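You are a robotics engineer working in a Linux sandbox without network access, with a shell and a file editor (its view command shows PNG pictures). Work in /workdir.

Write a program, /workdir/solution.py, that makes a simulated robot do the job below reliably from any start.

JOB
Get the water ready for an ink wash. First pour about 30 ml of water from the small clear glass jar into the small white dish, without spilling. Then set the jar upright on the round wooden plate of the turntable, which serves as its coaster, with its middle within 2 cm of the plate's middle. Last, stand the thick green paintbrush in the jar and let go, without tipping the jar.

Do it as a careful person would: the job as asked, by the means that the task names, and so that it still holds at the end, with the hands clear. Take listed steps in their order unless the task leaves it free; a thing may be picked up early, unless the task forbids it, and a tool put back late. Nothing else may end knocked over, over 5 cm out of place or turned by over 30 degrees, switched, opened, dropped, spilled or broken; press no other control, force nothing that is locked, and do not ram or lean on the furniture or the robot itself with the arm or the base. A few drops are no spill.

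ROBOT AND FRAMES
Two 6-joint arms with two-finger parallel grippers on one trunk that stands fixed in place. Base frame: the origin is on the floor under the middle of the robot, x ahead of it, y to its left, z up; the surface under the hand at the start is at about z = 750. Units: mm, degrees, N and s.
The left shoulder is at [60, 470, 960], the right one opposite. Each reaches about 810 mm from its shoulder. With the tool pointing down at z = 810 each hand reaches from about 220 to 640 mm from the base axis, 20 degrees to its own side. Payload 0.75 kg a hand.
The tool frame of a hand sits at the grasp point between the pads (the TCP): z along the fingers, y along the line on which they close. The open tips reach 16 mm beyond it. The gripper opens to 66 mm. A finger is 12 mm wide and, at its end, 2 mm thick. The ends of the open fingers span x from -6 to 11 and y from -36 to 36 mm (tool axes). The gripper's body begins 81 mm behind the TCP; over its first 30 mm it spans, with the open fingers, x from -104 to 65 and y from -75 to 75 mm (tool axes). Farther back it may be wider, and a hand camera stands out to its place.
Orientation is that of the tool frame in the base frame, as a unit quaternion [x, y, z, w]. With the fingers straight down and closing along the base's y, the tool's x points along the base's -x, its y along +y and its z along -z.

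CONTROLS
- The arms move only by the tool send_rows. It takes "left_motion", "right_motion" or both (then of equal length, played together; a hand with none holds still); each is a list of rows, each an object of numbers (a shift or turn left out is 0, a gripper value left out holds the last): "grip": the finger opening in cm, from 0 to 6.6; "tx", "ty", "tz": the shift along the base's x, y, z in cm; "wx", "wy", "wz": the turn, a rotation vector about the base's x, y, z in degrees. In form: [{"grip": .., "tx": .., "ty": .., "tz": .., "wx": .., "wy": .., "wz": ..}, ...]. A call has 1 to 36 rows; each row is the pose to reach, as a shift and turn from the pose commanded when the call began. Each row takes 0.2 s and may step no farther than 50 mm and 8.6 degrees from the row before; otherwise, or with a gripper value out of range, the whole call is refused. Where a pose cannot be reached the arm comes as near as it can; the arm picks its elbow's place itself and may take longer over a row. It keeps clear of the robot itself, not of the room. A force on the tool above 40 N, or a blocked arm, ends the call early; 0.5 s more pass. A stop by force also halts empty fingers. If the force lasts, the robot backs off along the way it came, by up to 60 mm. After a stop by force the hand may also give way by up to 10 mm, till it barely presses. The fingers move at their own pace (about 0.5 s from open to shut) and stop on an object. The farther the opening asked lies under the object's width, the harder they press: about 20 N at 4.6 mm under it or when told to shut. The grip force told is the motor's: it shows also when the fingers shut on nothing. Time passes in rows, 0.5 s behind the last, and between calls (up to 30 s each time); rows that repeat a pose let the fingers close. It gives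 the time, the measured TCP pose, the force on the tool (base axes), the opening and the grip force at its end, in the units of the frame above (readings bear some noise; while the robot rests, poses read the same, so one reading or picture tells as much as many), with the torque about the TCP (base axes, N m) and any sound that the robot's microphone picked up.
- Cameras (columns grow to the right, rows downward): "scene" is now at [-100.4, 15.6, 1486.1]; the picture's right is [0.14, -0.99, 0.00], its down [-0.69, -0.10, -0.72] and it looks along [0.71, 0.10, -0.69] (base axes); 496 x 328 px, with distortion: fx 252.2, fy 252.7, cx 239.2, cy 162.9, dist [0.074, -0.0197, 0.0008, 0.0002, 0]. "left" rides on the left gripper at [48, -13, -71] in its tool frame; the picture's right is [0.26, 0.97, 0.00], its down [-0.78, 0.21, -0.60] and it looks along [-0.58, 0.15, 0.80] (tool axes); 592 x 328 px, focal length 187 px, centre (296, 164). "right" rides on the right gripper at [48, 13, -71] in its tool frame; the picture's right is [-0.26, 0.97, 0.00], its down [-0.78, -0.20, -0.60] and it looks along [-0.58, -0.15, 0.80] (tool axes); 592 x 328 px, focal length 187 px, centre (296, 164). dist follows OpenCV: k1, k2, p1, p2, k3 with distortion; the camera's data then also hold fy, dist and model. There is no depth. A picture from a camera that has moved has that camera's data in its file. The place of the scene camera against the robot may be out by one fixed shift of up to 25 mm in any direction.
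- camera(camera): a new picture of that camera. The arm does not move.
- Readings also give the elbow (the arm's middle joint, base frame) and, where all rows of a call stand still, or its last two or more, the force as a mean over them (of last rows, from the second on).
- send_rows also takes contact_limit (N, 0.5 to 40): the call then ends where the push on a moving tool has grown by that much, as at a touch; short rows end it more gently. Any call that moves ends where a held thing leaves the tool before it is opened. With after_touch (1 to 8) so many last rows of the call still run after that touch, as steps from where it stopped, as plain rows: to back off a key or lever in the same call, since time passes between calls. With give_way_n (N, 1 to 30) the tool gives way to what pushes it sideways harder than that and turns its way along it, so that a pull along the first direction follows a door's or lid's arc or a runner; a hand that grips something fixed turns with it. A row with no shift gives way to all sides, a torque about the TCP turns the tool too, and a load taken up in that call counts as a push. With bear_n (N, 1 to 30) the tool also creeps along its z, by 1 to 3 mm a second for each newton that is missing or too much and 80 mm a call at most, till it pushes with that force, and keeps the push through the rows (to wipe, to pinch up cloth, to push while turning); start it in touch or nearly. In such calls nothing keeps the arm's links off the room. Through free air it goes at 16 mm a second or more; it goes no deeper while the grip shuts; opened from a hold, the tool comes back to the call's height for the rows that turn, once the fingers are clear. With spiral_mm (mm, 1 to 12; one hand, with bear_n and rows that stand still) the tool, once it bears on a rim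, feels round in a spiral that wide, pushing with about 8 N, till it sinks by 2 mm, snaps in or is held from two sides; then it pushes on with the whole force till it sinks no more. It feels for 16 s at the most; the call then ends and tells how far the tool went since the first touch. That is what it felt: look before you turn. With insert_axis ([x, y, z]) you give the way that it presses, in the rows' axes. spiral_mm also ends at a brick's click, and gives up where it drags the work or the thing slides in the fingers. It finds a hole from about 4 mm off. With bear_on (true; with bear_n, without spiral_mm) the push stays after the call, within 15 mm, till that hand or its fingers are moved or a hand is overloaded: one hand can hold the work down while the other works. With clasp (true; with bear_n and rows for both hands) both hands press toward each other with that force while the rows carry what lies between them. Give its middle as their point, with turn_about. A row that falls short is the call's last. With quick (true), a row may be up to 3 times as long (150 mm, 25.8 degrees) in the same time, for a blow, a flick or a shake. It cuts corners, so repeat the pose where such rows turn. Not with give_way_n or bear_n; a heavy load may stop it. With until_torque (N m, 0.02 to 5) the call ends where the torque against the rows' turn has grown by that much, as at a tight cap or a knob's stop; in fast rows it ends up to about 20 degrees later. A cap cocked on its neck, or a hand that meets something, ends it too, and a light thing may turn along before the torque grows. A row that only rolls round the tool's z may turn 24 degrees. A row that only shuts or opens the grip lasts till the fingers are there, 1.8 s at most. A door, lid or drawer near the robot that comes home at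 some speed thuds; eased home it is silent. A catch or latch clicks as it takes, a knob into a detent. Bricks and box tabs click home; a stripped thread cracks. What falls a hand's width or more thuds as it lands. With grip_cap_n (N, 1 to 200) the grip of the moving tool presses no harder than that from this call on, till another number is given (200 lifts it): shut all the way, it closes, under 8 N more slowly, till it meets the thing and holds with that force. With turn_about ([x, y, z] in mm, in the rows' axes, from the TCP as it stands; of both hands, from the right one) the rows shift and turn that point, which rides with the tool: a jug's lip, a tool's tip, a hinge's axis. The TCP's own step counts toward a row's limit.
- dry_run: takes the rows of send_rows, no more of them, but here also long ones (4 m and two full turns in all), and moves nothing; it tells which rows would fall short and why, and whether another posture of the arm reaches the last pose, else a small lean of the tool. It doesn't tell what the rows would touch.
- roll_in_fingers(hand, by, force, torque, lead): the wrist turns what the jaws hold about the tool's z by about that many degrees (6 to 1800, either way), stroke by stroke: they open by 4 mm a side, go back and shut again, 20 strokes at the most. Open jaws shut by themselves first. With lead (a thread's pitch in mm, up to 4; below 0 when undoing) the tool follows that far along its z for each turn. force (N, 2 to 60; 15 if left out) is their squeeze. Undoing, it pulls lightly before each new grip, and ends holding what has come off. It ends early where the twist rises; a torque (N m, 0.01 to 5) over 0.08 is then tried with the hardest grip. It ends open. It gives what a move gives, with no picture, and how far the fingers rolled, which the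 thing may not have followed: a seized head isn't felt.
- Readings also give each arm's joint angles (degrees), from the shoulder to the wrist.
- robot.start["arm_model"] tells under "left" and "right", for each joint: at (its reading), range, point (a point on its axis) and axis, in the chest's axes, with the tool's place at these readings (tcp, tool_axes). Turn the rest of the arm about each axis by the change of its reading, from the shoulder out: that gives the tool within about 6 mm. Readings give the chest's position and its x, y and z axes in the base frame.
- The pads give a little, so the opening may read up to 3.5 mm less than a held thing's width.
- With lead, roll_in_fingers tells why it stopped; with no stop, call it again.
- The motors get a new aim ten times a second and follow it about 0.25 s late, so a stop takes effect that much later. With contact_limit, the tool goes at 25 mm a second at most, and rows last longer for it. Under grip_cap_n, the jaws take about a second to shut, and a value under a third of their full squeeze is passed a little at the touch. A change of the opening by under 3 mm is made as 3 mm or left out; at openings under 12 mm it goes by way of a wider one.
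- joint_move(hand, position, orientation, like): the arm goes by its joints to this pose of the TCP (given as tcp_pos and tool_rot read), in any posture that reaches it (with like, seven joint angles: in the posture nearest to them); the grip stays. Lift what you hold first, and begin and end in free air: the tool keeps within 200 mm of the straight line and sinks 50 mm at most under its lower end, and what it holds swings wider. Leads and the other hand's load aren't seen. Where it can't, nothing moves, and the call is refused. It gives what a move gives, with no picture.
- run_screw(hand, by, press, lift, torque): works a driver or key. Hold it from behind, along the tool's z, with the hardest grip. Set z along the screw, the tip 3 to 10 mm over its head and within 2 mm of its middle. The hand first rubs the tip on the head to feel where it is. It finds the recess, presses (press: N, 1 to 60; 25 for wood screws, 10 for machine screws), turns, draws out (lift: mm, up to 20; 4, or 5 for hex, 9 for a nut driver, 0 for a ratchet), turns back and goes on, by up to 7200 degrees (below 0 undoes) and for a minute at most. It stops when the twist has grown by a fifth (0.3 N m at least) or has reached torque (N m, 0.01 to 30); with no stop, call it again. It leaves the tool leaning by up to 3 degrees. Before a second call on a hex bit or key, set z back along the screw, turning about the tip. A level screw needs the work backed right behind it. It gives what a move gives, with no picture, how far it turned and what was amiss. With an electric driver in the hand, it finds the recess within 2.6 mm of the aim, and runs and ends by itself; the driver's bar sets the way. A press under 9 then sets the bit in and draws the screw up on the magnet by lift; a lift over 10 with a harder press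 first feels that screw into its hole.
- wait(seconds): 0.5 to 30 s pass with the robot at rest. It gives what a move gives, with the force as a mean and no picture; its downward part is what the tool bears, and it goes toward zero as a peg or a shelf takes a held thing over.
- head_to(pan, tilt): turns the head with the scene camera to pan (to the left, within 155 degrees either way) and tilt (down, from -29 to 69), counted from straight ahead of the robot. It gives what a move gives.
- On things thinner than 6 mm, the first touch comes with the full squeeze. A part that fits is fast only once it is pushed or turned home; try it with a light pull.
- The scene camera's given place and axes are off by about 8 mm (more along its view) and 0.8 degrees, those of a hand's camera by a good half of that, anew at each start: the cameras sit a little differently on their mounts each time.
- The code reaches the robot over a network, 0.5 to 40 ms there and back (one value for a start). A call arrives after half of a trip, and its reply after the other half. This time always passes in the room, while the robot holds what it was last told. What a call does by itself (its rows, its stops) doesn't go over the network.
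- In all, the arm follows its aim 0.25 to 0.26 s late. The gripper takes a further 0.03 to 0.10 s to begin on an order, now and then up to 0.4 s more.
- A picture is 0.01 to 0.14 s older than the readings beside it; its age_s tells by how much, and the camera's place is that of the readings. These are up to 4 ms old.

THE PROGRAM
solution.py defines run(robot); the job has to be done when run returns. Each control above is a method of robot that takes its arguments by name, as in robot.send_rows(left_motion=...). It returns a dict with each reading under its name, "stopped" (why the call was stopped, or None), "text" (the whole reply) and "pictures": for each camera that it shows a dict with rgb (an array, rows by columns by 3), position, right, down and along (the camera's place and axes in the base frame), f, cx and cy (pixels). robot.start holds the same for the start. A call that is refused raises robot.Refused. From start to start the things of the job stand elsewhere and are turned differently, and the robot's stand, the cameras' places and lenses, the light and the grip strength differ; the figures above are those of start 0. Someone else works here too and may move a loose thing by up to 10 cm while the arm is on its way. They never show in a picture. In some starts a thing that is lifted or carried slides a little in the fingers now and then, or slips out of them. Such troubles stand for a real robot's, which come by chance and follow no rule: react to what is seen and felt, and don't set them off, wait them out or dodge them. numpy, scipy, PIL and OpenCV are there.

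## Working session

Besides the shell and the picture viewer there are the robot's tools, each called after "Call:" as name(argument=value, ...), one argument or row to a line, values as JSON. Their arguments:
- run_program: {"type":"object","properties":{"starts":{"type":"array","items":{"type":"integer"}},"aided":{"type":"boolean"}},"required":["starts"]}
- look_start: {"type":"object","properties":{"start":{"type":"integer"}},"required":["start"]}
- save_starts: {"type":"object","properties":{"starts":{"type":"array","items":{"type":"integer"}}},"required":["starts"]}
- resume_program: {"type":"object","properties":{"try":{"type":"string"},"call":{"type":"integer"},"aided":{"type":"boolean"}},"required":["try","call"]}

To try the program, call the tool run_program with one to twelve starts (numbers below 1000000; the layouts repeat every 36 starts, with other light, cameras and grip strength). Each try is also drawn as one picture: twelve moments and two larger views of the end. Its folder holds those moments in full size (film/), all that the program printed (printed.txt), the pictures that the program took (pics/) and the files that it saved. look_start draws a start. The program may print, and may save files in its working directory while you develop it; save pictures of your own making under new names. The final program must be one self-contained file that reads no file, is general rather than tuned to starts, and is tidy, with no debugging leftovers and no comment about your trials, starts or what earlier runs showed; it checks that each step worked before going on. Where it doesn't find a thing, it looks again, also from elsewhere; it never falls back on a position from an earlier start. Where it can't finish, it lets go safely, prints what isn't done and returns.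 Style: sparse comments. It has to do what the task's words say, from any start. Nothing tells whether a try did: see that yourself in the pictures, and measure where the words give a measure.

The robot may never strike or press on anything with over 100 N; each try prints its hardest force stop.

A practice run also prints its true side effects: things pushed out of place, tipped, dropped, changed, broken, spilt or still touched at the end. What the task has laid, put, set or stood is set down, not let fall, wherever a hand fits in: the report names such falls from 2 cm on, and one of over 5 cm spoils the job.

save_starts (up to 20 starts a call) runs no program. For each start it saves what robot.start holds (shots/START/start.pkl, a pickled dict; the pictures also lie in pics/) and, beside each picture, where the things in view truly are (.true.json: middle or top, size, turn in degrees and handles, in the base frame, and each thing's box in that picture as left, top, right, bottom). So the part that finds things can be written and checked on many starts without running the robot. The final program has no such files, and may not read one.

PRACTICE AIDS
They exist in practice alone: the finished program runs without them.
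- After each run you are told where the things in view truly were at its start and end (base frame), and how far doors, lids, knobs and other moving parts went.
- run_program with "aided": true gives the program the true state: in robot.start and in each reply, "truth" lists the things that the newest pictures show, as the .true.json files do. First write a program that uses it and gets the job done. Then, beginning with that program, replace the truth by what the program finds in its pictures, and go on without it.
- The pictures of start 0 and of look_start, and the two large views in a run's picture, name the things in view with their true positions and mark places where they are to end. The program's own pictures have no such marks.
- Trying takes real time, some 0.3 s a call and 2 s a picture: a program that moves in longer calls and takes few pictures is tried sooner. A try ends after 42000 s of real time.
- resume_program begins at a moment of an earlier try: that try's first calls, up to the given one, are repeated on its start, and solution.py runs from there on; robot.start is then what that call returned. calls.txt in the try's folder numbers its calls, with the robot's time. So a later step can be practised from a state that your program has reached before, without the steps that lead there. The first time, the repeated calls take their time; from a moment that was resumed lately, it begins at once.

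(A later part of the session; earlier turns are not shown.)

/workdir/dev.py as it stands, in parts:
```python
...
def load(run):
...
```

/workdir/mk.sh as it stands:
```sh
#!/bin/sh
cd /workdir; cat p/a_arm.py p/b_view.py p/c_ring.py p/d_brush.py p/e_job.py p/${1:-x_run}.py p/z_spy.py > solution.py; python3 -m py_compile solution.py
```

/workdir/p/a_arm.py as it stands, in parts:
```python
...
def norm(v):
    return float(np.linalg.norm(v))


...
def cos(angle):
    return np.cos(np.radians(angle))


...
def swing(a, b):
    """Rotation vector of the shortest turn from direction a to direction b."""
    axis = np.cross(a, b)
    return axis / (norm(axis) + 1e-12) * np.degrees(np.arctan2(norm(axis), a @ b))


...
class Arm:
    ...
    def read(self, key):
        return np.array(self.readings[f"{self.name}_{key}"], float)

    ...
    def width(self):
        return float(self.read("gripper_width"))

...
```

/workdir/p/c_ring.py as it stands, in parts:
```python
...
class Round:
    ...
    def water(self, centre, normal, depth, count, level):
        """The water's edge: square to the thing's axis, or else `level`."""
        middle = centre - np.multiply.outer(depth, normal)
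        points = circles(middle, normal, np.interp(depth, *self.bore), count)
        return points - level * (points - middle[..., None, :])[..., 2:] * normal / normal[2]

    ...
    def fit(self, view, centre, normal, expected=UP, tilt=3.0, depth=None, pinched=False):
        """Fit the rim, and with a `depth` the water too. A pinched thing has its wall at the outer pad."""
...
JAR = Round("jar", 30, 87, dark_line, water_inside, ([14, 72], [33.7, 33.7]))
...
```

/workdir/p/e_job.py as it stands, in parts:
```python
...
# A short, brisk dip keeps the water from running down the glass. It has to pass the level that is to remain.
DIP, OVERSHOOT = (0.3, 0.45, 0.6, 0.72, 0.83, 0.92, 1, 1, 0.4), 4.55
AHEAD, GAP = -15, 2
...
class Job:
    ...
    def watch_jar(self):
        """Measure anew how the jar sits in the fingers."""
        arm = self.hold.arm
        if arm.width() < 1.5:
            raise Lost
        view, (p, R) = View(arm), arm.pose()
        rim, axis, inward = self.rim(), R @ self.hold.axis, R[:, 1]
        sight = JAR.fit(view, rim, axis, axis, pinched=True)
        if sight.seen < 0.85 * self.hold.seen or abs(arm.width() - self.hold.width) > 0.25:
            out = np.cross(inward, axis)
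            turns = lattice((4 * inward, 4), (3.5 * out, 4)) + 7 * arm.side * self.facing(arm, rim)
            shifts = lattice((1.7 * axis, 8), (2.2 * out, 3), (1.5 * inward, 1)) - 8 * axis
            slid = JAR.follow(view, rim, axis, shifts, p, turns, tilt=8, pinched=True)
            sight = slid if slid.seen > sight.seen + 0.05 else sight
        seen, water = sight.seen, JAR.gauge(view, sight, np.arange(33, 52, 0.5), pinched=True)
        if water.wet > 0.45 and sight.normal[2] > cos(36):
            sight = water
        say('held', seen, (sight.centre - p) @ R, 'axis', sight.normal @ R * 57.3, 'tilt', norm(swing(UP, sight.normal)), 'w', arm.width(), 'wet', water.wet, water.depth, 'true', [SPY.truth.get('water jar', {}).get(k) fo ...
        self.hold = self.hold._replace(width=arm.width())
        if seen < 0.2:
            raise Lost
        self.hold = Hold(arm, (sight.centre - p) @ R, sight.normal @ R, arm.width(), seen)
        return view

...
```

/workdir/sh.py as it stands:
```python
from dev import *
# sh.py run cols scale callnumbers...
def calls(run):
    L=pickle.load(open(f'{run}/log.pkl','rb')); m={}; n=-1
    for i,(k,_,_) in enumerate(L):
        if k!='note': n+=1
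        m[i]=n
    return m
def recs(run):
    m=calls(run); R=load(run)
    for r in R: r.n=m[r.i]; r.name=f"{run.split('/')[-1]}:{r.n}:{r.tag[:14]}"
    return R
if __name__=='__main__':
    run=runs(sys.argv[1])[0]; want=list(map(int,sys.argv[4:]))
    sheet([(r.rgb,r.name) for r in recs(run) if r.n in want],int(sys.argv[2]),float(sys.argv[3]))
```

```bash
cd /workdir && cat p/c_ring.py p/d_brush.py p/x_run.py p/x_pour.py p/z_spy.py; cat t53.py t54.py
```

```text
def circles(centres, normals, radius, count):
    """Points round the circles, counterclockwise about their normals."""
    u = np.cross(normals, vec(0.6, 0.8, 0))
    u /= np.linalg.norm(u, axis=-1, keepdims=True)
    angles = np.arange(count)[:, None] * 360 / count
    spokes = cos(angles) * u[..., None, :] + sin(angles) * np.cross(normals, u)[..., None, :]
    return centres[..., None, :] + np.asarray(radius)[..., None, None] * spokes


def outline(view, points):
    """Pixels of closed curves seen from above, their outward normals and which of them show."""
    pixels = view.pixels(points)
    normals = (np.roll(pixels, -1, -2) - np.roll(pixels, 1, -2))[..., ::-1] * vec(-1, 1)
    return pixels, normals / (np.linalg.norm(normals, axis=-1, keepdims=True) + 1e-9), view.shows(points)


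def scores(view, cue, points):
    pixels, normals, shown = outline(view, points)
    total = np.sum(np.clip(cue(view, pixels, normals), -0.3, 1) * shown, -1)
    return total / np.maximum(shown.sum(-1), 0.6 * points.shape[-2])


def trace(view, cue, points, reach):
    """Find a curve near these points. Gives its misses for other points, and how many could show."""
    pixels, normals, shown = outline(view, points)
    steps = np.arange(-reach, reach + 0.1, 0.5)
    offsets, strength = peaks(cue(view, pixels[:, None] + steps[:, None] * normals[:, None], normals[:, None]), steps)
    found, good = pixels + offsets[:, None] * normals, shown & (strength > 0.5)
    return lambda others: np.sum((view.pixels(others) - found) * normals, 1)[good], max(shown.sum(), 0.6 * len(points))


def softened(misses):
    return np.sign(misses) * np.sqrt(np.log1p((misses / 0.7) ** 2))


def dark_line(view, pixels, normals):
    beside = np.minimum(sample(view.grey, pixels + 3 * normals), sample(view.grey, pixels - 3 * normals))
    return (beside - sample(view.grey, pixels)) / 0.12


def white_inside(view, pixels, normals):
    inside, outside, beyond = (sample(view.blue, pixels + step * normals) for step in (-1.5, 1.5, 6))
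    white = sample(view.tint, pixels - 3 * normals) > -0.25
    return np.minimum(inside - outside, 2 * (inside - beyond)) * white / 0.35


def light_inside(view, pixels, normals):
    return (sample(view.grey, pixels - 2 * normals) - sample(view.grey, pixels + 2 * normals)) / 0.1


def water_inside(view, pixels, normals):
    """Water is darker in red, or bluer, than what lies round it."""
    total = 0
    for image in (-view.red, view.tint):
        inner, inside, outside = (sample(image, pixels + step * normals) for step in (-5, -1.25, 1.25))
        total = total + np.maximum(np.minimum(inside - outside, 2 * (inner - outside)), 0)
    return total / 0.11


Sight = namedtuple("Sight", "centre normal seen depth wet")


class Round:
    """A kind of thing that is known by the circle at its top, and by the edge of the water in it."""

    def __init__(self, name, radius, height, cue, water_cue=None, bore=None):
        self.name, self.radius, self.height, self.cue = name, radius, height, cue
        self.water_cue, self.bore = water_cue, bore

    def water(self, centre, normal, depth, count, level):
        """The water's edge: square to the thing's axis, or else `level`."""
        middle = centre - np.multiply.outer(depth, normal)
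        points = circles(middle, normal, np.interp(depth, *self.bore), count)
        return points - level * (points - middle[..., None, :])[..., 2:] * normal / normal[2]

    def volume(self, depth):
        depths = np.linspace(depth, self.bore[0][-1], 50)
        return np.pi * np.mean(np.interp(depths, *self.bore) ** 2) * (depths[-1] - depth) / 1000

    def fit(self, view, centre, normal, expected=UP, tilt=3.0, depth=None, pinched=False):
        """Fit the rim, and with a `depth` the water too. A pinched thing has its wall at the outer pad."""
        cues = [self.cue] if depth is None else [self.cue, self.water_cue]

        def curves(x):
            normal = turn(x[3:6]) @ expected
            rim = circles(x[:3], normal, self.radius, 96)
            return [rim] + [self.water(x[:3], normal, d, 96, pinched) for d in x[6:]]

        def misses(x):
            return [miss(points) for (miss, _), points in zip(traces, curves(x))]

        def priors(x):
            inward = view.tool[:, 1] * view.arm.side
            off_pad = ((curves(x)[0] - view.tcp) @ inward).min() + view.arm.width() / 2 + 0.4 if pinched else 0
            return np.r_[x[3:6] / tilt, (x[:3] - centre) / 30, 1.5 * off_pad]

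        x = np.r_[centre, swing(expected, normal), [] if depth is None else depth]
        for reach in (5, 3, 2) if depth is None else (3, 2):
            traces = [trace(view, cue, points, reach) for cue, points in zip(cues, curves(x))]
            x = least_squares(lambda x: np.r_[softened(np.concatenate(misses(x))), priors(x)], x, max_nfev=15).x
        seen = [np.sum(np.abs(miss) < 1) / count for miss, (_, count) in zip(misses(x), traces)]
        return Sight(x[:3], turn(x[3:6]) @ expected, seen[0], *((x[6], seen[1]) if len(cues) > 1 else (None, 0)))

    def follow(self, view, centre, normal, shifts, pivot=np.zeros(3), turns=np.zeros((1, 3)), **options):
        """The best sight near this one, among these shifts and these turns about the pivot."""
        guesses = []
        for R in turn(turns):
            centres = pivot + R @ (centre - pivot) + shifts
            merit = scores(view, self.cue, circles(centres, R @ normal, self.radius, int(self.radius)))
            guesses.append((merit.max(), centres[merit.argmax()], R @ normal))
        guesses.sort(key=lambda guess: -guess[0])
        return max((self.fit(view, c, n, normal, **options) for _, c, n in guesses[:3]), key=lambda s: s.seen)

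    def gauge(self, view, sight, depths=None, pinched=False):
        """The sight with the water's depth below the rim."""
        depths = np.arange(self.bore[0][0], self.bore[0][-1], 0.5) if depths is None else depths
        merit = scores(view, self.water_cue, self.water(sight.centre, sight.normal, depths, 64, pinched))
        return self.fit(view, sight.centre, sight.normal, sight.normal, depth=depths[merit.argmax()], pinched=pinched)

    def find(self, view, near=None, within=None, floor=TABLE):
        """The likeliest sights of the thing standing upright on `floor`, anywhere in reach unless `within` is given."""
        top = floor + self.height
        near, within = (vec(*near[:2], top), within) if within else (vec(480, 50, top), 400)
        grid = np.arange(-within, within, 1 + max(view.eye[2] - top, 60) / 130 * (self.radius / 30) ** 0.5)
        places = near + np.stack(np.meshgrid(grid, grid, [0]), -1).reshape(-1, 3)
        u, v = view.pixels(places).T
        reach = min(420 + self.radius, (view.eye[2] - top) / sin(25))
        places = places[(u > 0) & (u < 592) & (v > -10) & (v < 260) & (places[:, 0] < 790)
                        & (np.linalg.norm(places - view.eye, axis=1) < reach)]
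        if not len(places):
            return []
        layers = [view.eye + (places - view.eye) * scale for scale in (0.88, 0.92, 0.96, 1, 1.04, 1.08, 1.13)]
        merit = np.concatenate([scores(view, self.cue, circles(layer, UP, self.radius, 32)) for layer in layers])
        centres, sights = np.concatenate(layers), []
        for _ in range(4):
            best = centres[merit.argmax()]
            merit[np.linalg.norm(view.pixels(centres) - view.pixels(best), axis=1) < 4] = -1
            sights.append(self.fit(view, best, UP))
        return [s for s in sights if s.normal[2] > cos(9) and abs(s.centre[2] - top) < 40]


JAR = Round("jar", 30, 87, dark_line, water_inside, ([14, 72], [33.7, 33.7]))
DISH = Round("dish", 44.5, 27, white_inside, water_inside, ([6, 15, 18.5, 21.3], [38.6, 33.6, 30, 24]))
PLATE = Round("plate", 108, 44, light_inside)


# The brush, measured from the tip of its bristles.
FERRULE_END = 53
Brush = namedtuple("Brush", "tip along")


def is_green(view, points):
    red, green, blue = np.moveaxis(view.rgb + 8, 2, 0)
    return sample(np.minimum(green / red - 1.12, green / blue - 1.05) * view.free, view.pixels(points)) > 0


def green_bars(view, origin, u, v):
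    """The slim green patches, laid on a plane through `origin`: their middle, direction and spread along it."""
    plane = origin + u[:, None] + v
    count, labels = cv2.connectedComponents(np.uint8(is_green(view, plane)))
    for label in range(1, count):
        spot = plane[labels == label]
        if len(spot) > 150:
            middle = spot.mean(0)
            along, across = np.linalg.svd(spot - middle, full_matrices=False)[2][:2]
            if np.std(spot @ across) < 7:
                yield middle, along, (spot - middle) @ along


def stands_out(view, line, across):
    """How much a slim thing along these points differs from the ground on both sides."""
    strip = line + vec(-11, 11, -3, -1.5, 0, 1.5, 3)[:, None, None] * across
    beside, on = np.split(sample(view.blue, view.pixels(strip)), [2])
    contrast = np.maximum(on.max(0) - beside.max(0), beside.min(0) - on.min(0))
    return np.mean(np.clip(contrast, 0, 0.4) * view.shows(strip).all(0))


def lying_brush(view, near, within):
    """The brush that lies on the level plane through `near`, or None. Its ferrule goes on where the green ends."""
    steps, beyond = np.arange(-within, within, 1.0)[:, None], np.arange(4, 46.0)[:, None]
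    for middle, along, spread in green_bars(view, near, steps * vec(1, 0, 0), steps * vec(0, 1, 0)):
        ends = [middle + end * along for end in np.percentile(spread, (0.3, 99.7))]
        if 105 < norm(ends[1] - ends[0]) < 165 and view.shows(ends + np.outer((-4, 4), along)).all():
            first, last = (stands_out(view, end + way * beyond * along, np.cross(UP, along))
                           for end, way in zip(ends, (-1, 1)))
            if abs(first - last) > 0.12:
                end, along = (ends[0], along) if first > last else (ends[1], -along)
                return Brush(end - FERRULE_END * along, along)
    return None


def brush_near(view, expected, sideways):
    """The brush near where it is expected, taken to be off only lengthwise and `sideways`, or None."""
    found = []
    steps = np.outer(np.arange(-70, 71), sideways), np.outer(np.arange(-110, 111), expected.along)
    for middle, along, spread in green_bars(view, expected.tip + 105 * expected.along, *steps):
        way = np.sign(along @ expected.along)
        first, last = np.percentile(way * spread, (0.5, 99.5))
        if last - first > 30 and way * along @ expected.along > cos(35):
            found.append(Brush(middle + (first - FERRULE_END) * way * along, way * along))
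    return min(found, key=lambda brush: brush.tip @ expected.along, default=None)


def brush_stands(view, rim):
    """Whether a green handle rises out of the jar's mouth, leaning on its rim."""
    spokes, steps = circles(np.zeros(3), UP, 1, 90), np.arange(10, 80, 4)[:, None, None]
    handles = (rim + 22 * spokes + steps * (cos(lean) * UP + sin(lean) * spokes) for lean in range(10, 40, 3))
    return any(is_green(view, handle).mean(0).max() > 0.7 for handle in handles)


def run(robot):
    job = Job(robot)
    try:
        job.attempt(job.work, 24)
    except Failed as trouble:
        print(f"Stopped: {trouble}.")
        try:
            job.attempt(job.withdraw, 3)
        except Failed:
            print("A hand could not set its load down.")
    for name in (POURING, PLACING, STANDING):
        if name not in job.done:
            print(f"Not done: {name}.")

def run(robot):
    job=Job(robot)
    c=robot.truth['mixing dish']['centre']
    if c[1]>120:
        d=job.dip
        job.dip=lambda depth,amount: d(depth,amount if job.dips else 17)
    job.attempt(job.pour,6)

import pickle as _pickle, traceback as _tb
np.set_printoptions(precision=1,suppress=True,linewidth=200)
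class Spy:
    def __init__(s,r):
        s._r=r; s.start=dict(r.start); s.Refused=r.Refused; s.log=[('start',{},r.start)]; s.truth={}; s._t(r.start); s.tag=''; s.n=0
        if 'arm_model' not in s.start:
            s.start['arm_model']=MODEL0['arm_model']; s.start['chest position']=MODEL0['chest position']
    def _t(s,o):
        t=o.get('truth')
        if t:
            if isinstance(t,dict): t=t.get('things',t)
            for x in t:
                if x['name']=='ink brush' and x['size'][0]<12: continue
                s.truth[x['name']]=x
    def __getattr__(s,n):
        f=getattr(s._r,n)
        def g(**k):
            o=f(**k); s.n+=1; s.log.append((n,dict(k,tag=s.where(),bias=s.bias(k.get('camera'))),o)); s._t(o)
            if o.get('stopped'): print('   STOP',s.n,o['stopped'])
            ex=[x for x in o['text'].split('\n') if not x.startswith(('left','right','chest','head','time','stops so','stopped'))]
            if ex and n!='camera': print('   TXT',s.n,ex)
            return o
        return g
    def where(s):
        import sys
        f=sys._getframe(2); o=[]
        while f and f.f_code.co_name!='run':
            if f.f_code.co_name not in('picture','__init__','g','follow','move','<genexpr>','settle'): o.append(f.f_code.co_name)
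            f=f.f_back
        return '<'.join(o[:2])
    def bias(s,c):
        a=_ARMS.get(c); return a and (a.offsets.copy(),a.lift.copy())
    def note(s,k,v): s.log.append(('note',{'tag':k},v))
_ARMS={}
_ai=Arm.__init__
def _init(a,*x): _ai(a,*x); _ARMS[a.name]=a; globals()['SPY']=a.robot
Arm.__init__=_init
def say(*a):
    import sys
    t=' '.join(f'{x:.2f}' if isinstance(x,float) else str(x) for x in a)
    SPY.log.append(('note',{'tag':'say'},f'[{sum(n!="note" for n,_,_ in SPY.log)-1}] '+t))
_run=run
def run(robot):
    s=Spy(robot)
    try: _run(s)
    except Exception: _tb.print_exc(file=__import__('sys').stdout)
    finally: _pickle.dump(s.log,open('log.pkl','wb'))
from sh import *
import re
num=lambda s:[float(x) for x in re.findall(r'-?\d+\.?\d*',s)]
D=[]
for run in runs(*sys.argv[1:]):
    H=[];cur=None
    for k,o in notes(run):
        if k!='say': continue
        if '] in ' in o: H=[]
        if '] held' in o and cur is None:
            v=num(o); H.append(dict(seen=v[1],rim=np.array(v[2:5]),ax=np.array(v[5:8]),tilt=v[8],w=v[9],wet=v[10],depth=v[11],true=v[-1]))
        if '] ready' in o and cur is None:
            v=num(o); cur=dict(run=run[5:].replace('_start',':'),H=H,est=v[1],true=v[2],brim=v[3],peak=v[4],depth=v[5],amount=v[6])
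        if 'GAUGE' in o and cur:
            cur['got']=num(o)[-1]
            if cur['amount']==30 and int(cur['run'].split(':')[1])%36!=27: D.append(cur)
            break
pickle.dump(D,open('v/pours.pkl','wb'))
for d in D:
    print(d['run'].ljust(8),'got %.0f'%d['got'],'err %+.1f'%(d['true']-d['est']),'dep %.1f'%d['depth'],'|',' '.join('%.0f:%.1f%s'%(h['tilt'],-h['ax'][1],'*' if h['wet']>.45 and h['tilt']<36 else '') for h in d['H']),'|',' '.join('%+.1f'%(h['true']-h['tilt']) for h in d['H'][-2:]))
import pickle,numpy as np
np.set_printoptions(precision=2,suppress=True,linewidth=200)
D=pickle.load(open('v/pours.pkl','rb'))
rows=[]
for d in D:
    H=d['H']; y=lambda h:-h['ax'][1]
    i28=[i for i,h in enumerate(H) if 20<h['tilt']<36][-1]
    up=[h for h in H[:i28] if h['wet']>.45]
    if not up: up=H[:i28]
    wd=[h['depth'] for h in H[:i28+1] if h['wet']>.45]
    rows.append([d['got'],y(H[-1])-y(H[i28]),y(H[i28])-y(H[i28-1]),y(H[i28-1])-y(H[0]),d['depth']-38.8,d['true']-d['est'],y(H[i28])-16,(np.median(wd) if wd else d['depth'])-d['depth'],H[i28]['rim'][2]+9,H[-1]['rim'][2]-H[i28]['rim'][2],H[i28]['w']-4.8,int(d['run'][:3])<21])
R=np.array(rows,float); names='got d43 d28 d0 depth err y28 wetdepth rimz drim w old'.split()
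print(len(R),R.mean(0),R.std(0),sep='\n')
def fit(*c):
    A=np.c_[np.ones(len(R)),R[:,[names.index(x) for x in c]]]; b,*_=np.linalg.lstsq(A,R[:,0],rcond=None); r=R[:,0]-A@b
    se=np.sqrt(np.diag(np.linalg.inv(A.T@A)))*r.std()
    print(c,b,'se',se,'sd %.2f'%r.std(),'range %.1f %.1f'%(r.min(),r.max()))
fit('d43'); fit('d43','depth'); fit('d43','depth','d28'); fit('d43','depth','d28','d0'); fit('d43','depth','y28'); fit('d43','depth','wetdepth'); fit('d43','depth','rimz'); fit('d43','depth','drim');fit('d43','depth','w'); fit('err','depth'); fit('d43','depth','old'); fit('d43','depth','err')
```

```bash
cd /workdir && python3 t54.py; python3 t53.py 026 028 029 031 2>&1 | tail -50; cp v/pours.pkl v/pours_last.pkl
```

```text
70
[30.3   0.43  0.11 -0.05  0.01  0.56  0.07  0.53 -0.02 -0.5   0.01  0.27]
[3.77 0.75 0.68 0.81 1.11 0.91 1.35 1.81 1.89 0.65 0.42 0.44]
('d43',) [28.65  3.86] se [0.33 0.38] sd 2.41 range -4.9 8.1
('d43', 'depth') [28.78  3.54  0.86] se [0.31 0.37 0.25] sd 2.23 range -4.2 7.8
('d43', 'depth', 'd28') [28.67  3.54  0.93  0.95] se [0.3  0.35 0.24 0.37] sd 2.13 range -3.7 7.2
('d43', 'depth', 'd28', 'd0') [28.69  3.49  0.94  1.12  0.44] se [0.3  0.35 0.24 0.39 0.33] sd 2.10 range -3.7 6.8
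('d43', 'depth', 'y28') [28.89  3.19  0.86  0.58] se [0.29 0.37 0.23 0.2 ] sd 2.10 range -4.0 7.7
('d43', 'depth', 'wetdepth') [28.5   3.71  1.08  0.39] se [0.32 0.36 0.25 0.16] sd 2.13 range -3.6 7.2
('d43', 'depth', 'rimz') [28.96  3.08  0.9  -0.41] se [0.3  0.38 0.24 0.15] sd 2.11 range -3.2 8.2
('d43', 'depth', 'drim') [28.94  4.05  0.81  0.76] se [0.33 0.56 0.25 0.63] sd 2.21 range -4.4 7.4
('d43', 'depth', 'w') [28.8   3.46  0.92  0.9 ] se [0.3  0.37 0.25 0.64] sd 2.20 range -4.3 7.8
('err', 'depth') [28.53  3.12  1.79] se [0.27 0.25 0.21] sd 1.90 range -3.3 5.6
('d43', 'depth', 'old') [28.96  3.5   0.86 -0.62] se [0.35 0.37 0.25 0.6 ] sd 2.21 range -4.4 7.7
('d43', 'depth', 'err') [28.41  1.39  1.47  2.27] se [0.25 0.45 0.22 0.36] sd 1.78 range -2.8 5.4
026:76   got 25 err +0.3 dep 36.1 | 2:15.8* 2:16.5* 0:16.5* 27:17.1* 43:16.6 | +0.8 +0.4
026:77   got 37 err +1.0 dep 41.4 | 2:17.2* 3:17.2* 3:16.9* 2:17.3* 27:17.2* 44:18.7 | +0.5 +1.0
026:78   got 29 err +0.1 dep 38.8 | 2:16.5* 2:16.8* 0:16.5* 27:16.8* 44:17.0 | -0.3 +0.2
026:79   got 34 err +1.8 dep 39.4 | 2:17.4* 2:17.0* 0:17.0* 27:17.4* 43:18.3 | +0.7 +1.0
026:80   got 25 err -1.6 dep 39.8 | 3:12.4* 3:12.0* 2:10.4* 2:10.4* 27:10.9* 45:10.4 | -0.3 -1.2
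026:81   got 26 err -1.6 dep 38.1 | 0:14.3* 2:13.1* 2:14.4 31:12.0* 44:11.3 | +0.3 -1.4
026:82   got 28 err +0.7 dep 38.4 | 4:15.8* 4:17.0* 2:18.5 30:16.1* 42:17.3 | -1.0 +0.6
026:83   got 30 err -0.1 dep 39.1 | 1:16.1* 2:16.2* 0:16.0* 27:15.9* 43:16.9 | -0.5 +0.8
026:84   got 33 err +1.8 dep 37.9 | 1:15.2* 1:15.3* 1:15.1* 28:15.3* 42:16.5 | +0.3 +2.0
026:85   got 36 err +1.3 dep 40.4 | 3:17.9 3:17.9* 1:18.1* 28:17.6* 44:18.7 | -0.3 +1.0
026:86   got 30 err +0.4 dep 38.3 | 2:16.7* 2:16.4* 1:16.9* 1:17.0* 28:17.0* 44:16.4 | +0.8 -0.0
026:87   got 29 err +1.0 dep 37.9 | 1:15.7* 1:15.7* 1:15.2* 27:15.9* 43:15.8 | +0.9 +0.5
028:87   got 30 err +1.3 dep 38.1 | 1:15.1* 1:14.9* 2:15.4* 2:15.6* 28:15.0* 43:15.5 | +0.7 +0.8
028:88   got 32 err +0.5 dep 39.4 | 2:16.8* 2:15.9* 1:16.8* 28:16.3* 43:17.7 | -0.2 +1.1
028:90   got 29 err +0.4 dep 38.9 | 1:16.0* 2:16.1* 0:16.1* 28:16.0* 44:16.2 | +0.0 +0.1
028:91   got 29 err -0.2 dep 39.3 | 2:16.1* 2:16.9* 1:16.7* 27:16.9* 45:16.2 | +0.6 +0.2
028:92   got 29 err +0.0 dep 38.9 | 2:17.0* 2:17.3* 0:17.1* 28:17.0* 44:17.0 | +0.0 -0.0
028:93   got 33 err +1.0 dep 40.2 | 1:15.8* 1:15.9* 0:15.9* 27:16.8* 44:17.9 | +0.3 +1.2
028:94   got 30 err +0.8 dep 39.1 | 1:15.1* 1:15.2* 1:14.8* 27:15.5* 44:15.8 | +0.9 +0.2
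028:95   got 33 err +0.4 dep 38.4 | 2:16.8* 3:17.0* 0:17.3* 28:17.0* 42:18.2 | +0.0 +0.6
028:96   got 30 err +0.7 dep 38.7 | 1:14.8* 0:14.7* 0:14.5* 27:14.9* 44:15.0 | +0.6 +0.5
028:97   got 33 err +1.9 dep 39.7 | 2:16.4* 2:16.4* 1:16.4* 27:16.8* 44:17.9 48:18.1 | +1.1 +1.9
028:98   got 29 err -0.2 dep 40.5 | 2:17.3* 3:17.5* 1:16.5* 28:16.4* 45:16.4 | -0.1 -0.8
029:89   got 34 err +1.9 dep 38.7 | 0:15.6* 2:15.8 2:15.2* 27:16.2* 43:17.1 | +0.3 +1.2
029:100  got 28 err +0.5 dep 38.2 | 2:16.6* 4:17.1 1:16.4 30:15.0 43:15.8 | +1.3 +0.5
029:101  got 30 err +0.1 dep 38.6 | 2:17.2* 3:17.8* 2:17.0* 26:18.3* 44:17.9 | +0.6 -0.1
029:102  got 29 err +0.8 dep 38.9 | 1:16.4* 2:16.5* 0:16.6* 27:16.9* 43:17.5 | -0.3 +0.9
029:103  got 29 err +0.9 dep 39.0 | 9:16.7 6:16.2* 5:16.9* 27:17.3* 44:17.6 48:18.0 | +0.4 +0.9
029:104  got 32 err +0.6 dep 39.4 | 2:17.1* 2:16.9* 0:16.9 28:16.8* 44:17.6 | +0.4 +0.2
029:105  got 30 err +0.5 dep 38.2 | 7:16.7 7:16.7 6:16.5* 27:17.2* 43:17.5 | +0.1 +0.8
029:106  got 30 err +1.2 dep 37.0 | 2:16.5* 2:16.6* 1:17.3* 28:17.5* 42:18.2 | +1.4 +1.3
029:107  got 30 err +1.3 dep 37.4 | 2:16.2* 1:16.0* 1:16.3* 28:16.3* 43:16.6 | +0.1 +1.3
029:108  got 33 err +1.0 dep 38.9 | 3:18.1* 3:18.1* 1:17.9* 28:17.8* 43:18.8 | +0.4 +1.0
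029:109  got 22 err +0.0 dep 36.1 | 0:15.0* 1:14.3* 1:14.0* 28:14.3* 43:13.1 | +0.3 -0.2
029:110  got 32 err +0.2 dep 39.8 | 2:16.2* 2:16.1* 2:17.6 28:17.3* 44:17.9 | +0.1 +0.1
031:87   got 30 err +0.7 dep 37.7 | 1:15.8* 1:15.6* 0:15.5* 27:16.5* 43:16.6 | +1.4 +0.9
031:109  got 19 err -0.9 dep 36.1 | 0:14.7* 1:13.7* 0:13.4* 27:13.7* 44:12.3 | +0.6 -0.6
031:110  got 28 err -0.7 dep 39.9 | 1:15.6* 1:15.7* 2:15.7* 2:15.5* 27:15.6* 45:15.9 | -0.5 -0.6
031:300  got 39 err +1.9 dep 38.7 | 3:17.6 2:16.8 1:15.4* 28:15.9* 42:17.7 | +0.4 +2.2
031:301  got 37 err +0.2 dep 40.0 | 3:17.3 4:17.9 2:16.8* 28:16.9* 43:17.9 | -0.7 +0.6
031:303  got 44 err +3.6 dep 39.7 | 2:15.7* 3:17.4* 2:15.7* 26:17.2 42:19.2 | +0.8 +2.7
031:306  got 30 err +0.8 dep 38.9 | 0:15.0* 1:15.1* 0:14.8* 28:14.9* 43:16.2 | -0.6 +0.4
031:307  got 29 err -0.6 dep 39.6 | 4:15.6* 7:14.8* 3:16.2* 27:16.7* 44:17.2 | -0.1 +0.1
```

```bash
cd /workdir && python3 t53.py $(ls runs | cut -c1-3 | sort -u | awk '$1>=17') >/dev/null 2>&1; cat > t55.py <<'E'
import pickle,numpy as np
np.set_printoptions(precision=1,suppress=True,linewidth=200)
D=pickle.load(open('v/pours.pkl','rb'))
print(len(D))
for d in D:
    H=d['H']
    i28=[i for i,h in enumerate(H) if 20<h['tilt']<36][-1]
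    a,b=H[i28],H[i28+1]
    da=b['ax']-a['ax']; dr=b['rim']-a['rim']
    if np.linalg.norm(da)>1.6 or np.linalg.norm(dr)>1.8 or abs(b['w']-a['w'])>.15 or len(H)>i28+2:
        print(d['run'].ljust(8),'got %.0f'%d['got'],'dax',da,'drim',dr,'dw %.1f'%(b['w']-a['w']),'seen %.2f %.2f'%(a['seen'],b['seen']),'err28 %+.1f err43 %+.1f'%(a['true']-a['tilt'],b['true']-b['tilt']), 'wet %.2f'%a['wet'],len(H)-i28-2)
E
python3 t55.py
```

```text
74
019:41   got 34 dax [ 0.4 -1.   0.1] drim [ 0.   0.  -0.5] dw 0.0 seen 0.49 0.43 err28 +0.6 err43 +1.4 wet 0.49 1
019:44   got 26 dax [-1.6  1.6  0.4] drim [ 0.3 -0.2  1. ] dw 0.0 seen 0.59 0.52 err28 +1.0 err43 -1.3 wet 0.76 0
020:69   got 28 dax [ 0.3 -0.7  0.1] drim [ 1.2 -0.8 -1.8] dw 0.0 seen 0.56 0.56 err28 +0.2 err43 +0.1 wet 0.64 0
020:70   got 30 dax [ 0.5 -0.4 -0.1] drim [ 0.4 -1.  -1.9] dw 0.0 seen 0.47 0.47 err28 +0.8 err43 +1.5 wet 0.76 0
020:75   got 33 dax [ 1.4 -2.   0.1] drim [-0.1 -0.3 -1.4] dw 0.0 seen 0.75 0.71 err28 +1.4 err43 +2.7 wet 0.75 0
021:57   got 30 dax [ 1.2 -1.2 -0.2] drim [-0.4  0.3 -0.5] dw 0.0 seen 0.56 0.59 err28 -1.1 err43 -0.4 wet 0.59 0
026:77   got 37 dax [ 0.3 -1.5  0.5] drim [ 0.8 -0.3 -2. ] dw 0.0 seen 0.45 0.43 err28 +0.5 err43 +1.0 wet 0.56 0
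026:86   got 30 dax [ 3.   0.6 -1.4] drim [ 1.6 -0.3 -0.1] dw -0.1 seen 0.59 0.59 err28 +0.8 err43 -0.0 wet 0.59 0
028:88   got 32 dax [ 1.3 -1.4 -0.2] drim [-0.3  0.2 -0.7] dw 0.0 seen 0.66 0.64 err28 -0.2 err43 +1.1 wet 0.52 0
028:93   got 33 dax [ 2.  -1.1 -0.4] drim [ 1.3 -0.6 -1.6] dw 0.0 seen 0.61 0.61 err28 +0.3 err43 +1.2 wet 0.64 0
028:95   got 33 dax [ 3.7 -1.2 -1.2] drim [-0.4  0.3 -1.5] dw -0.4 seen 0.57 0.64 err28 +0.0 err43 +0.6 wet 0.62 0
028:97   got 33 dax [ 0.5 -1.1  0.1] drim [-0.1 -0.1 -0.6] dw 0.0 seen 0.69 0.69 err28 +0.7 err43 +1.1 wet 0.75 1
029:103  got 29 dax [ 1.1 -0.3 -0.4] drim [ 0.4 -0.6 -1.8] dw 0.0 seen 0.47 0.49 err28 -0.2 err43 +0.4 wet 0.59 1
029:109  got 22 dax [-1.3  1.2  0.2] drim [ 0.3 -0.4  0.3] dw 0.0 seen 0.63 0.61 err28 +0.3 err43 -0.2 wet 0.59 0
029:110  got 32 dax [ 0.5 -0.6  0. ] drim [ 0.8 -0.3 -0.2] dw -0.6 seen 0.56 0.54 err28 +0.1 err43 +0.1 wet 0.49 0
031:109  got 19 dax [-1.3  1.4  0.2] drim [ 0.3 -0.3  0.5] dw 0.0 seen 0.63 0.59 err28 +0.6 err43 -0.6 wet 0.61 0
031:300  got 39 dax [ 0.9 -1.8  0.2] drim [ 0.2 -0.2 -1.7] dw 0.0 seen 0.61 0.61 err28 +0.4 err43 +2.2 wet 0.70 0
031:303  got 44 dax [ 0.9 -2.   0.3] drim [-0.2  0.  -1. ] dw 0.0 seen 0.47 0.50 err28 +0.8 err43 +2.7 wet 0.45 0
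031:306  got 30 dax [ 1.5 -1.3 -0.3] drim [ 1.1 -0.5 -1.4] dw -0.4 seen 0.66 0.64 err28 -0.6 err43 +0.4 wet 0.69 0
```

```bash
cd /workdir && cp -r p p_031 && python3 - <<'E'
s=open('p/e_job.py').read()
old='''        sight = JAR.fit(view, rim, axis, axis, pinched=True)
        if sight.seen < 0.85 * self.hold.seen or abs(arm.width() - self.hold.width) > 0.25:
'''
new='''        sight, shifted = JAR.fit(view, rim, axis, axis, pinched=True), abs(arm.width() - self.hold.width) > 0.25
        if shifted or sight.seen < 0.85 * self.hold.seen:
'''
assert old in s; s=s.replace(old,new)
old='''        if water.wet > 0.45 and sight.normal[2] > cos(36):
            sight = water
'''
new='''        if sight.normal[2] > cos(36):
            sight = water if water.wet > 0.45 else sight
        elif not shifted and norm(swing(axis, sight.normal)) < 4:
            # Without the water's edge, the rim tells the axis less well than it is known already.
            sight = JAR.fit(view, sight.centre, axis, axis, tilt=0.02, pinched=True)
'''
assert old in s; s=s.replace(old,new)
s=s.replace('1, 1, 0.4), 4.55','1, 1, 0.4), 4.85')
open('p/e_job.py','w').write(s)
E
./mk.sh; cat says.py; cat t52.py
```

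```text
from dev import *
import re
pat=sys.argv[1]
for run in runs(*sys.argv[2:]):
    print('==',run)
    for k,o in notes(run):
        if k=='say' and re.search(pat,o): print(o.replace('array','').replace('np.float64','').replace('  ',' ').replace('  ',' '))
from sh import *
import re
out=[]
for run in runs(*sys.argv[1:]):
    N=[o for k,o in notes(run) if k=='say']
    last=max([i for i,o in enumerate(N) if 'GAUGE' in o],default=None)
    if last is None: continue
    first=min(i for i,o in enumerate(N) if '] ready' in o)
    W=lambda seq:[float(o.split()[2]) for o in seq if '] water' in o and float(o.split()[3])>0.5]
    a,b=W(N[:first]),W(N[last:])
    if not b: continue
    g=float(N[last].split()[-1]); out.append((g,(np.median(b)-np.median(a))*3.57,np.median(a)))
    print(run[5:].replace('_start',':'),'%.0f/%.0f'%out[-1][:2],end='  ')
o=np.array(out); print('\n',len(o),o.mean(0),o.std(0),'diff',(o[:,1]-o[:,0]).mean(),(o[:,1]-o[:,0]).std(),np.corrcoef(o[:,0],o[:,1])[0,1])
```

Call:
run_program(
  starts=[300,301,303,109,76,77,80,85],
  aided=true,
)

```text
start 300: the program ran to its end; ended at 219 s after 142 calls; force stops 0; side effects: none; picture: runs/032_start300/film.png
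truly, at the start (base frame, mm): water jar middle [467.0, 70.0, 794.0], turned -104.0 degrees; mixing dish middle [372.0, 345.0, 765.0], turned 67.0 degrees; turntable top [420.0, -100.0, 795.0], turned -90.0 degrees; ink brush middle [420.0, -250.0, 756.0], turned -90.0 degrees; turntable plate middle [420.0, -100.0, 788.0], turned to -0.0 degrees (shut 0.0, open 360.0)
truly, at the end (base frame, mm): water jar middle [418.0, -95.0, 839.0], turned -112.0 degrees; mixing dish middle [372.0, 345.0, 765.0], turned 67.0 degrees; turntable top [420.0, -100.0, 795.0], turned -79.0 degrees; ink brush middle [423.0, -77.0, 880.0], turned -73.0 degrees; turntable plate middle [420.0, -100.0, 788.0], turned to 10.7 degrees (shut 0.0, open 360.0)
truly, parts that move: turntable plate turns from 0 (shut) to 360 (open) degrees: -0 at the start, -0 to 10.7 on the way, 10.7 at the end
The dish holds about 35 ml.

start 301: the program ran to its end; ended at 211 s after 141 calls; force stops 0; side effects: none; picture: runs/032_start301/film.png
truly, at the start (base frame, mm): water jar middle [577.0, 110.0, 794.0], turned -26.0 degrees; mixing dish middle [401.0, 268.0, 765.0], turned 89.0 degrees; turntable top [470.0, -100.0, 795.0], turned -90.0 degrees; ink brush middle [470.0, -250.0, 756.0], turned -90.0 degrees; turntable plate middle [470.0, -100.0, 788.0], turned to -0.0 degrees (shut 0.0, open 360.0)
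truly, at the end (base frame, mm): water jar middle [471.0, -101.0, 839.0], turned -63.0 degrees; mixing dish middle [401.0, 268.0, 765.0], turned 89.0 degrees; turntable top [470.0, -100.0, 795.0], turned -92.0 degrees; ink brush middle [474.0, -83.0, 880.0], turned -74.0 degrees
truly, parts that move: turntable plate turns from 0 (shut) to 360 (open) degrees: -0 at the start, -1.9 to -0 on the way, -1.9 at the end
The dish holds about 32 ml.

start 303: the program ran to its end; ended at 212 s after 141 calls; force stops 0; side effects: none; picture: runs/032_start303/film.png
truly, at the start (base frame, mm): water jar middle [402.0, 96.0, 794.0], turned -1.0 degrees; mixing dish middle [547.0, 302.0, 765.0], turned -78.0 degrees; turntable top [470.0, -150.0, 795.0], turned -90.0 degrees; ink brush middle [470.0, -300.0, 756.0], turned -90.0 degrees; turntable plate middle [470.0, -150.0, 788.0], turned to -0.0 degrees (shut 0.0, open 360.0)
truly, at the end (base frame, mm): water jar middle [472.0, -153.0, 839.0], turned -11.0 degrees; mixing dish middle [547.0, 302.0, 765.0], turned -78.0 degrees; turntable top [470.0, -150.0, 795.0], turned -139.0 degrees; ink brush middle [481.0, -136.0, 880.0], turned -50.0 degrees; turntable plate middle [470.0, -150.0, 788.0], turned to -49.3 degrees (shut 0.0, open 360.0)
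truly, parts that move: turntable plate turns from 0 (shut) to 360 (open) degrees: -0 at the start, -49.3 to 11.7 on the way, -49.3 at the end
The dish holds about 51 ml.

start 109: the program ran to its end; ended at 271 s after 186 calls; force stops 0; side effects: none; picture: runs/032_start109/film.png
truly, at the start (base frame, mm): water jar middle [373.0, 127.0, 794.0], turned 153.0 degrees; mixing dish middle [558.0, 302.0, 765.0], turned -18.0 degrees; turntable top [470.0, -100.0, 795.0], turned -90.0 degrees; ink brush middle [470.0, -250.0, 756.0], turned -90.0 degrees; turntable plate middle [470.0, -100.0, 788.0], turned to -0.0 degrees (shut 0.0, open 360.0)
truly, at the end (base frame, mm): water jar middle [470.0, -100.0, 839.0], turned 148.0 degrees; mixing dish middle [558.0, 302.0, 765.0], turned -18.0 degrees; turntable top [470.0, -100.0, 795.0], turned -91.0 degrees; ink brush middle [477.0, -82.0, 880.0], turned -54.0 degrees
truly, parts that move: turntable plate turns from 0 (shut) to 360 (open) degrees: -0 at the start, -1 to 4.1 on the way, -0.5 at the end
The dish holds about 25 ml.
recover 131 ['place_brush', 'take_brush', 'go']

start 76: the program ran to its end; ended at 214 s after 142 calls; force stops 0; side effects: none; picture: runs/032_start76/film.png
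truly, at the start (base frame, mm): water jar middle [360.0, 80.0, 794.0], turned -39.0 degrees; mixing dish middle [578.0, 336.0, 765.0], turned -92.0 degrees; turntable top [470.0, -100.0, 795.0], turned -90.0 degrees; ink brush middle [470.0, -250.0, 756.0], turned -90.0 degrees; turntable plate middle [470.0, -100.0, 788.0], turned to -0.0 degrees (shut 0.0, open 360.0)
truly, at the end (base frame, mm): water jar middle [468.0, -103.0, 839.0], turned -52.0 degrees; mixing dish middle [578.0, 336.0, 765.0], turned -92.0 degrees; turntable top [470.0, -100.0, 795.0], turned -91.0 degrees; ink brush middle [469.0, -85.0, 880.0], turned -103.0 degrees; turntable plate middle [470.0, -100.0, 788.0], turned to -1.3 degrees (shut 0.0, open 360.0)
truly, parts that move: turntable plate turns from 0 (shut) to 360 (open) degrees: -0 at the start, -2.8 to -0 on the way, -1.3 at the end
The dish holds about 28 ml.

start 77: the program ran to its end; ended at 235 s after 157 calls; force stops 0; side effects: none; picture: runs/032_start77/film.png
truly, at the start (base frame, mm): water jar middle [629.0, 137.0, 794.0], turned 9.0 degrees; mixing dish middle [528.0, 305.0, 765.0], turned 106.0 degrees; turntable top [520.0, -100.0, 795.0], turned -90.0 degrees; ink brush middle [520.0, -250.0, 756.0], turned -90.0 degrees; turntable plate middle [520.0, -100.0, 788.0], turned to -0.0 degrees (shut 0.0, open 360.0)
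truly, at the end (base frame, mm): water jar middle [520.0, -101.0, 839.0], turned -32.0 degrees; mixing dish middle [528.0, 305.0, 765.0], turned 106.0 degrees; turntable top [520.0, -100.0, 795.0], turned -95.0 degrees; ink brush middle [530.0, -85.0, 880.0], turned -47.0 degrees
truly, parts that move: turntable plate turns from 0 (shut) to 360 (open) degrees: -0 at the start, -5.3 to -0 on the way, -4.5 at the end
The dish holds about 38 ml.

start 80: the program ran to its end; ended at 207 s after 141 calls; force stops 0; side effects: none; picture: runs/032_start80/film.png
truly, at the start (base frame, mm): water jar middle [552.0, 129.0, 794.0], turned 171.0 degrees; mixing dish middle [495.0, 264.0, 765.0], turned -114.0 degrees; turntable top [470.0, -100.0, 795.0], turned -90.0 degrees; ink brush middle [470.0, -250.0, 756.0], turned -90.0 degrees; turntable plate middle [470.0, -100.0, 788.0], turned to -0.0 degrees (shut 0.0, open 360.0)
truly, at the end (base frame, mm): water jar middle [468.0, -101.0, 839.0], turned 143.0 degrees; mixing dish middle [495.0, 264.0, 765.0], turned -114.0 degrees; turntable top [470.0, -100.0, 795.0], turned -94.0 degrees; ink brush middle [474.0, -84.0, 880.0], turned -79.0 degrees; turntable plate middle [470.0, -100.0, 788.0], turned to -3.5 degrees (shut 0.0, open 360.0)
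truly, parts that move: turntable plate turns from 0 (shut) to 360 (open) degrees: -0 at the start, -4 to -0 on the way, -3.5 at the end
The dish holds about 31 ml.

start 85: the program ran to its end; ended at 211 s after 137 calls; force stops 0; side effects: none; picture: runs/032_start85/film.png
truly, at the start (base frame, mm): water jar middle [577.0, 110.0, 794.0], turned -26.0 degrees; mixing dish middle [401.0, 268.0, 765.0], turned 89.0 degrees; turntable top [470.0, -100.0, 795.0], turned -90.0 degrees; ink brush middle [470.0, -250.0, 756.0], turned -90.0 degrees; turntable plate middle [470.0, -100.0, 788.0], turned to -0.0 degrees (shut 0.0, open 360.0)
truly, at the end (base frame, mm): water jar middle [472.0, -101.0, 839.0], turned -58.0 degrees; mixing dish middle [401.0, 268.0, 765.0], turned 89.0 degrees; turntable top [470.0, -100.0, 795.0], turned -95.0 degrees; ink brush middle [480.0, -85.0, 880.0], turned -45.0 degrees
truly, parts that move: turntable plate turns from 0 (shut) to 360 (open) degrees: -0 at the start, -5 to -0 on the way, -5 at the end
The dish holds about 33 ml.
```

```bash
cd /workdir && python3 t53.py 032; python3 t52.py 032; python3 says.py 'water|held|ready|GAUGE|tilt|in ' 032_start303 | cut -c1-220; cat t40.py t51.py
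```

```text
032:76   got 28 err +0.2 dep 35.8 | 2:16.0* 2:16.5* 0:16.5* 27:17.1* 42:17.1 | +0.9 +1.1
032:77   got 38 err +1.3 dep 41.5 | 3:18.0* 4:18.1* 3:18.0* 3:18.0* 26:19.7* 46:19.7 | +1.4 +1.3
032:80   got 31 err +0.1 dep 40.1 | 2:16.6* 2:16.4* 3:16.5* 3:16.0* 27:16.7* 45:16.7 | -0.0 -0.0
032:85   got 33 err -0.9 dep 40.3 | 6:16.3* 4:17.7* 2:17.3* 27:17.7* 45:17.7 | -0.2 -0.8
032:109  got 25 err +0.9 dep 36.1 | 0:15.0* 1:14.0* 1:13.7* 28:14.0* 42:14.0 | +0.2 +0.3
032:300  got 35 err +0.3 dep 38.7 | 3:18.0 3:16.9* 1:16.5* 27:17.1* 44:17.1 | +0.7 +0.1
032:301  got 32 err -0.7 dep 39.8 | 3:18.1 4:16.7* 3:17.8* 29:16.9* 45:16.9 | -1.0 -0.6
032:303  got 51 err +6.2 dep 38.8 | 4:18.1 5:19.6 1:20.5 28:20.7 44:20.7 | +5.4 +6.0
032:76 28/36  032:77 38/35  032:80 31/26  032:85 33/25  032:109 25/34  032:300 35/32  032:301 32/25  032:303 51/60  
 8 [34.1 34.  38.9] [ 7.3 10.7  1.9] diff -0.10180000000000033 6.859542074320629 0.7753285092974364
== runs/032_start303
[19] water 38.80 0.84 [-0.5 0.2 0. ]
[21] water 39.22 0.77 [-1. 1.2 0. ]
[23] water 38.71 0.71 [-0.7 0.9 0. ]
[25] in 0.66 [0.3 0. 1.5] [ 2.2 -2.2 0. ] -0.09 [ 0. 0.1 0.1 -1. 1.4 -1.9]
[27] held 0.50 [ -1.9 25.2 -14.1] axis [-24.6 -18.1 -48.5] tilt 3.74 w 4.90 wet 0.26 37.15 true [[400.0, 93.0, 794.0], 0]
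[29] held 0.52 [ -1.8 25. -14.9] axis [-23.9 -19.6 -48.3] tilt 5.21 w 4.90 wet 0.32 41.29 true [[398.0, 94.0, 805.0], 0]
[33] held 0.54 [ -2. 25.1 -15.8] axis [-22.7 -20.5 -48.5] tilt 1.44 w 4.90 wet 0.36 39.97 true [[515.0, 199.0, 825.0], 5]
[33] tilt 1.44 5 jar-dish error [2.2 6.9 4.4]
[35] held 0.56 [ -1.4 24.6 -16.6] axis [-23.2 -20.7 -48.1] tilt 27.62 w 4.90 wet 0.34 35.75 true [[534.0, 249.0, 853.0], 33]
[35] tilt 27.62 33 jar-dish error [-0.4 8.5 2.4]
[37] held 0.63 [ -1.8 24.7 -16. ] axis [-23.2 -20.7 -48.1] tilt 43.98 w 4.90 wet 0.36 33.29 true [[525.0, 229.0, 828.0], 50]
[37] tilt 43.98 50 jar-dish error [-0.3 9. -1.5]
[38] ready 47.80 54 brim 53.89 peak 63.90 depth 38.80 amount 30
[40] held 0.56 [ -1.7 24.8 -16.2] axis [-23.2 -20.7 -48.1] tilt 35.47 w 4.90 wet 0.43 41.70 true [[527.0, 242.0, 846.0], 41]
[54] GAUGE 1.00 6.79 50.74
[66] water 56.15 0.76 [-0.1 -0.2 -0. ]
[68] water 55.63 0.72 [0.1 0.2 0. ]
[70] water 55.24 0.68 [-0.3 -0.3 -0. ]
[72] in 0.73 [4.2 2. 0.8] [ 1.1 -1.3 0. ] -0.03 [ 0. 0.3 0.3 -2.3 -0.7 -1.6]
[74] held 0.42 [ -6.8 -27.9 -10.8] axis [-22.9 14. -50.6] tilt 1.11 w 4.60 wet 0.42 42.20 true [[449.0, 6.0, 795.0], 2]
[77] held 0.40 [ -7.4 -28. -10.4] axis [-22.4 14.1 -50.8] tilt 0.58 w 4.60 wet 0.35 41.10 true [[448.0, 5.0, 808.0], 3]
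[82] held 0.59 [ 3.4 -27. -1.7] axis [-19.5 5. -53.7] tilt 10.92 w 4.20 wet 0.28 41.40 true [[470.0, -133.0, 845.0], 15]
[83] held 0.56 [ 2.7 -27.1 -1.3] axis [-19. 4.9 -53.8] tilt 11.27 w 4.20 wet 0.29 46.76 true [[470.0, -134.0, 845.0], 14]
from sh import *
for run in runs(*sys.argv[1:]):
    L=pickle.load(open(run+'/log.pkl','rb')); n=-1; last=None; out=[]
    for k,a,o in L:
        if k=='note': continue
        n+=1
        t=o.get('truth') or []; t=t.get('things',t) if isinstance(t,dict) else t
        for x in t:
            if x['name']=='turntable':
                v=x.get('turn',x.get('yaw'))
                if last is None: keys=x
                if last is not None and v!=last: out.append(f"{n}:{a['tag'][:9]}:{v+90:.0f}")
                last=v
    print(run[5:],' '.join(out))
print(keys)
from dev import *
run=runs(sys.argv[1])[0]; lo,hi=int(sys.argv[2]),int(sys.argv[3])
L=pickle.load(open(run+'/log.pkl','rb')); n=-1
for k,a,o in L:
    if k=='note':
        if lo<=n<=hi and o.split('] ')[1].startswith(('down','plate','put')): print('   ',o[:150])
        continue
    n+=1
    if lo<=n<=hi and k=='send_rows':
        h='left' if 'left_motion' in a else 'right'
        t=o.get('truth') or []; t=t.get('things',t) if isinstance(t,dict) else t
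        T={x['name']:x for x in t}; j=T.get('water jar',{})
        r=a[h+'_motion'][-1]
        print(n,a['tag'][:16],len(a[h+'_motion']),'cmd',np.array([r['tx'],r['ty'],r['tz']])*10,np.array([r['wx'],r['wy'],r['wz']]),'p',np.array(o[h+'_tcp_pos']),'q',np.array(o[h+'_joint angles']),'jar',j.get('centre'),j.get('tilt'),j.get('yaw'),T.get('turntable',{}).get('yaw'))
```

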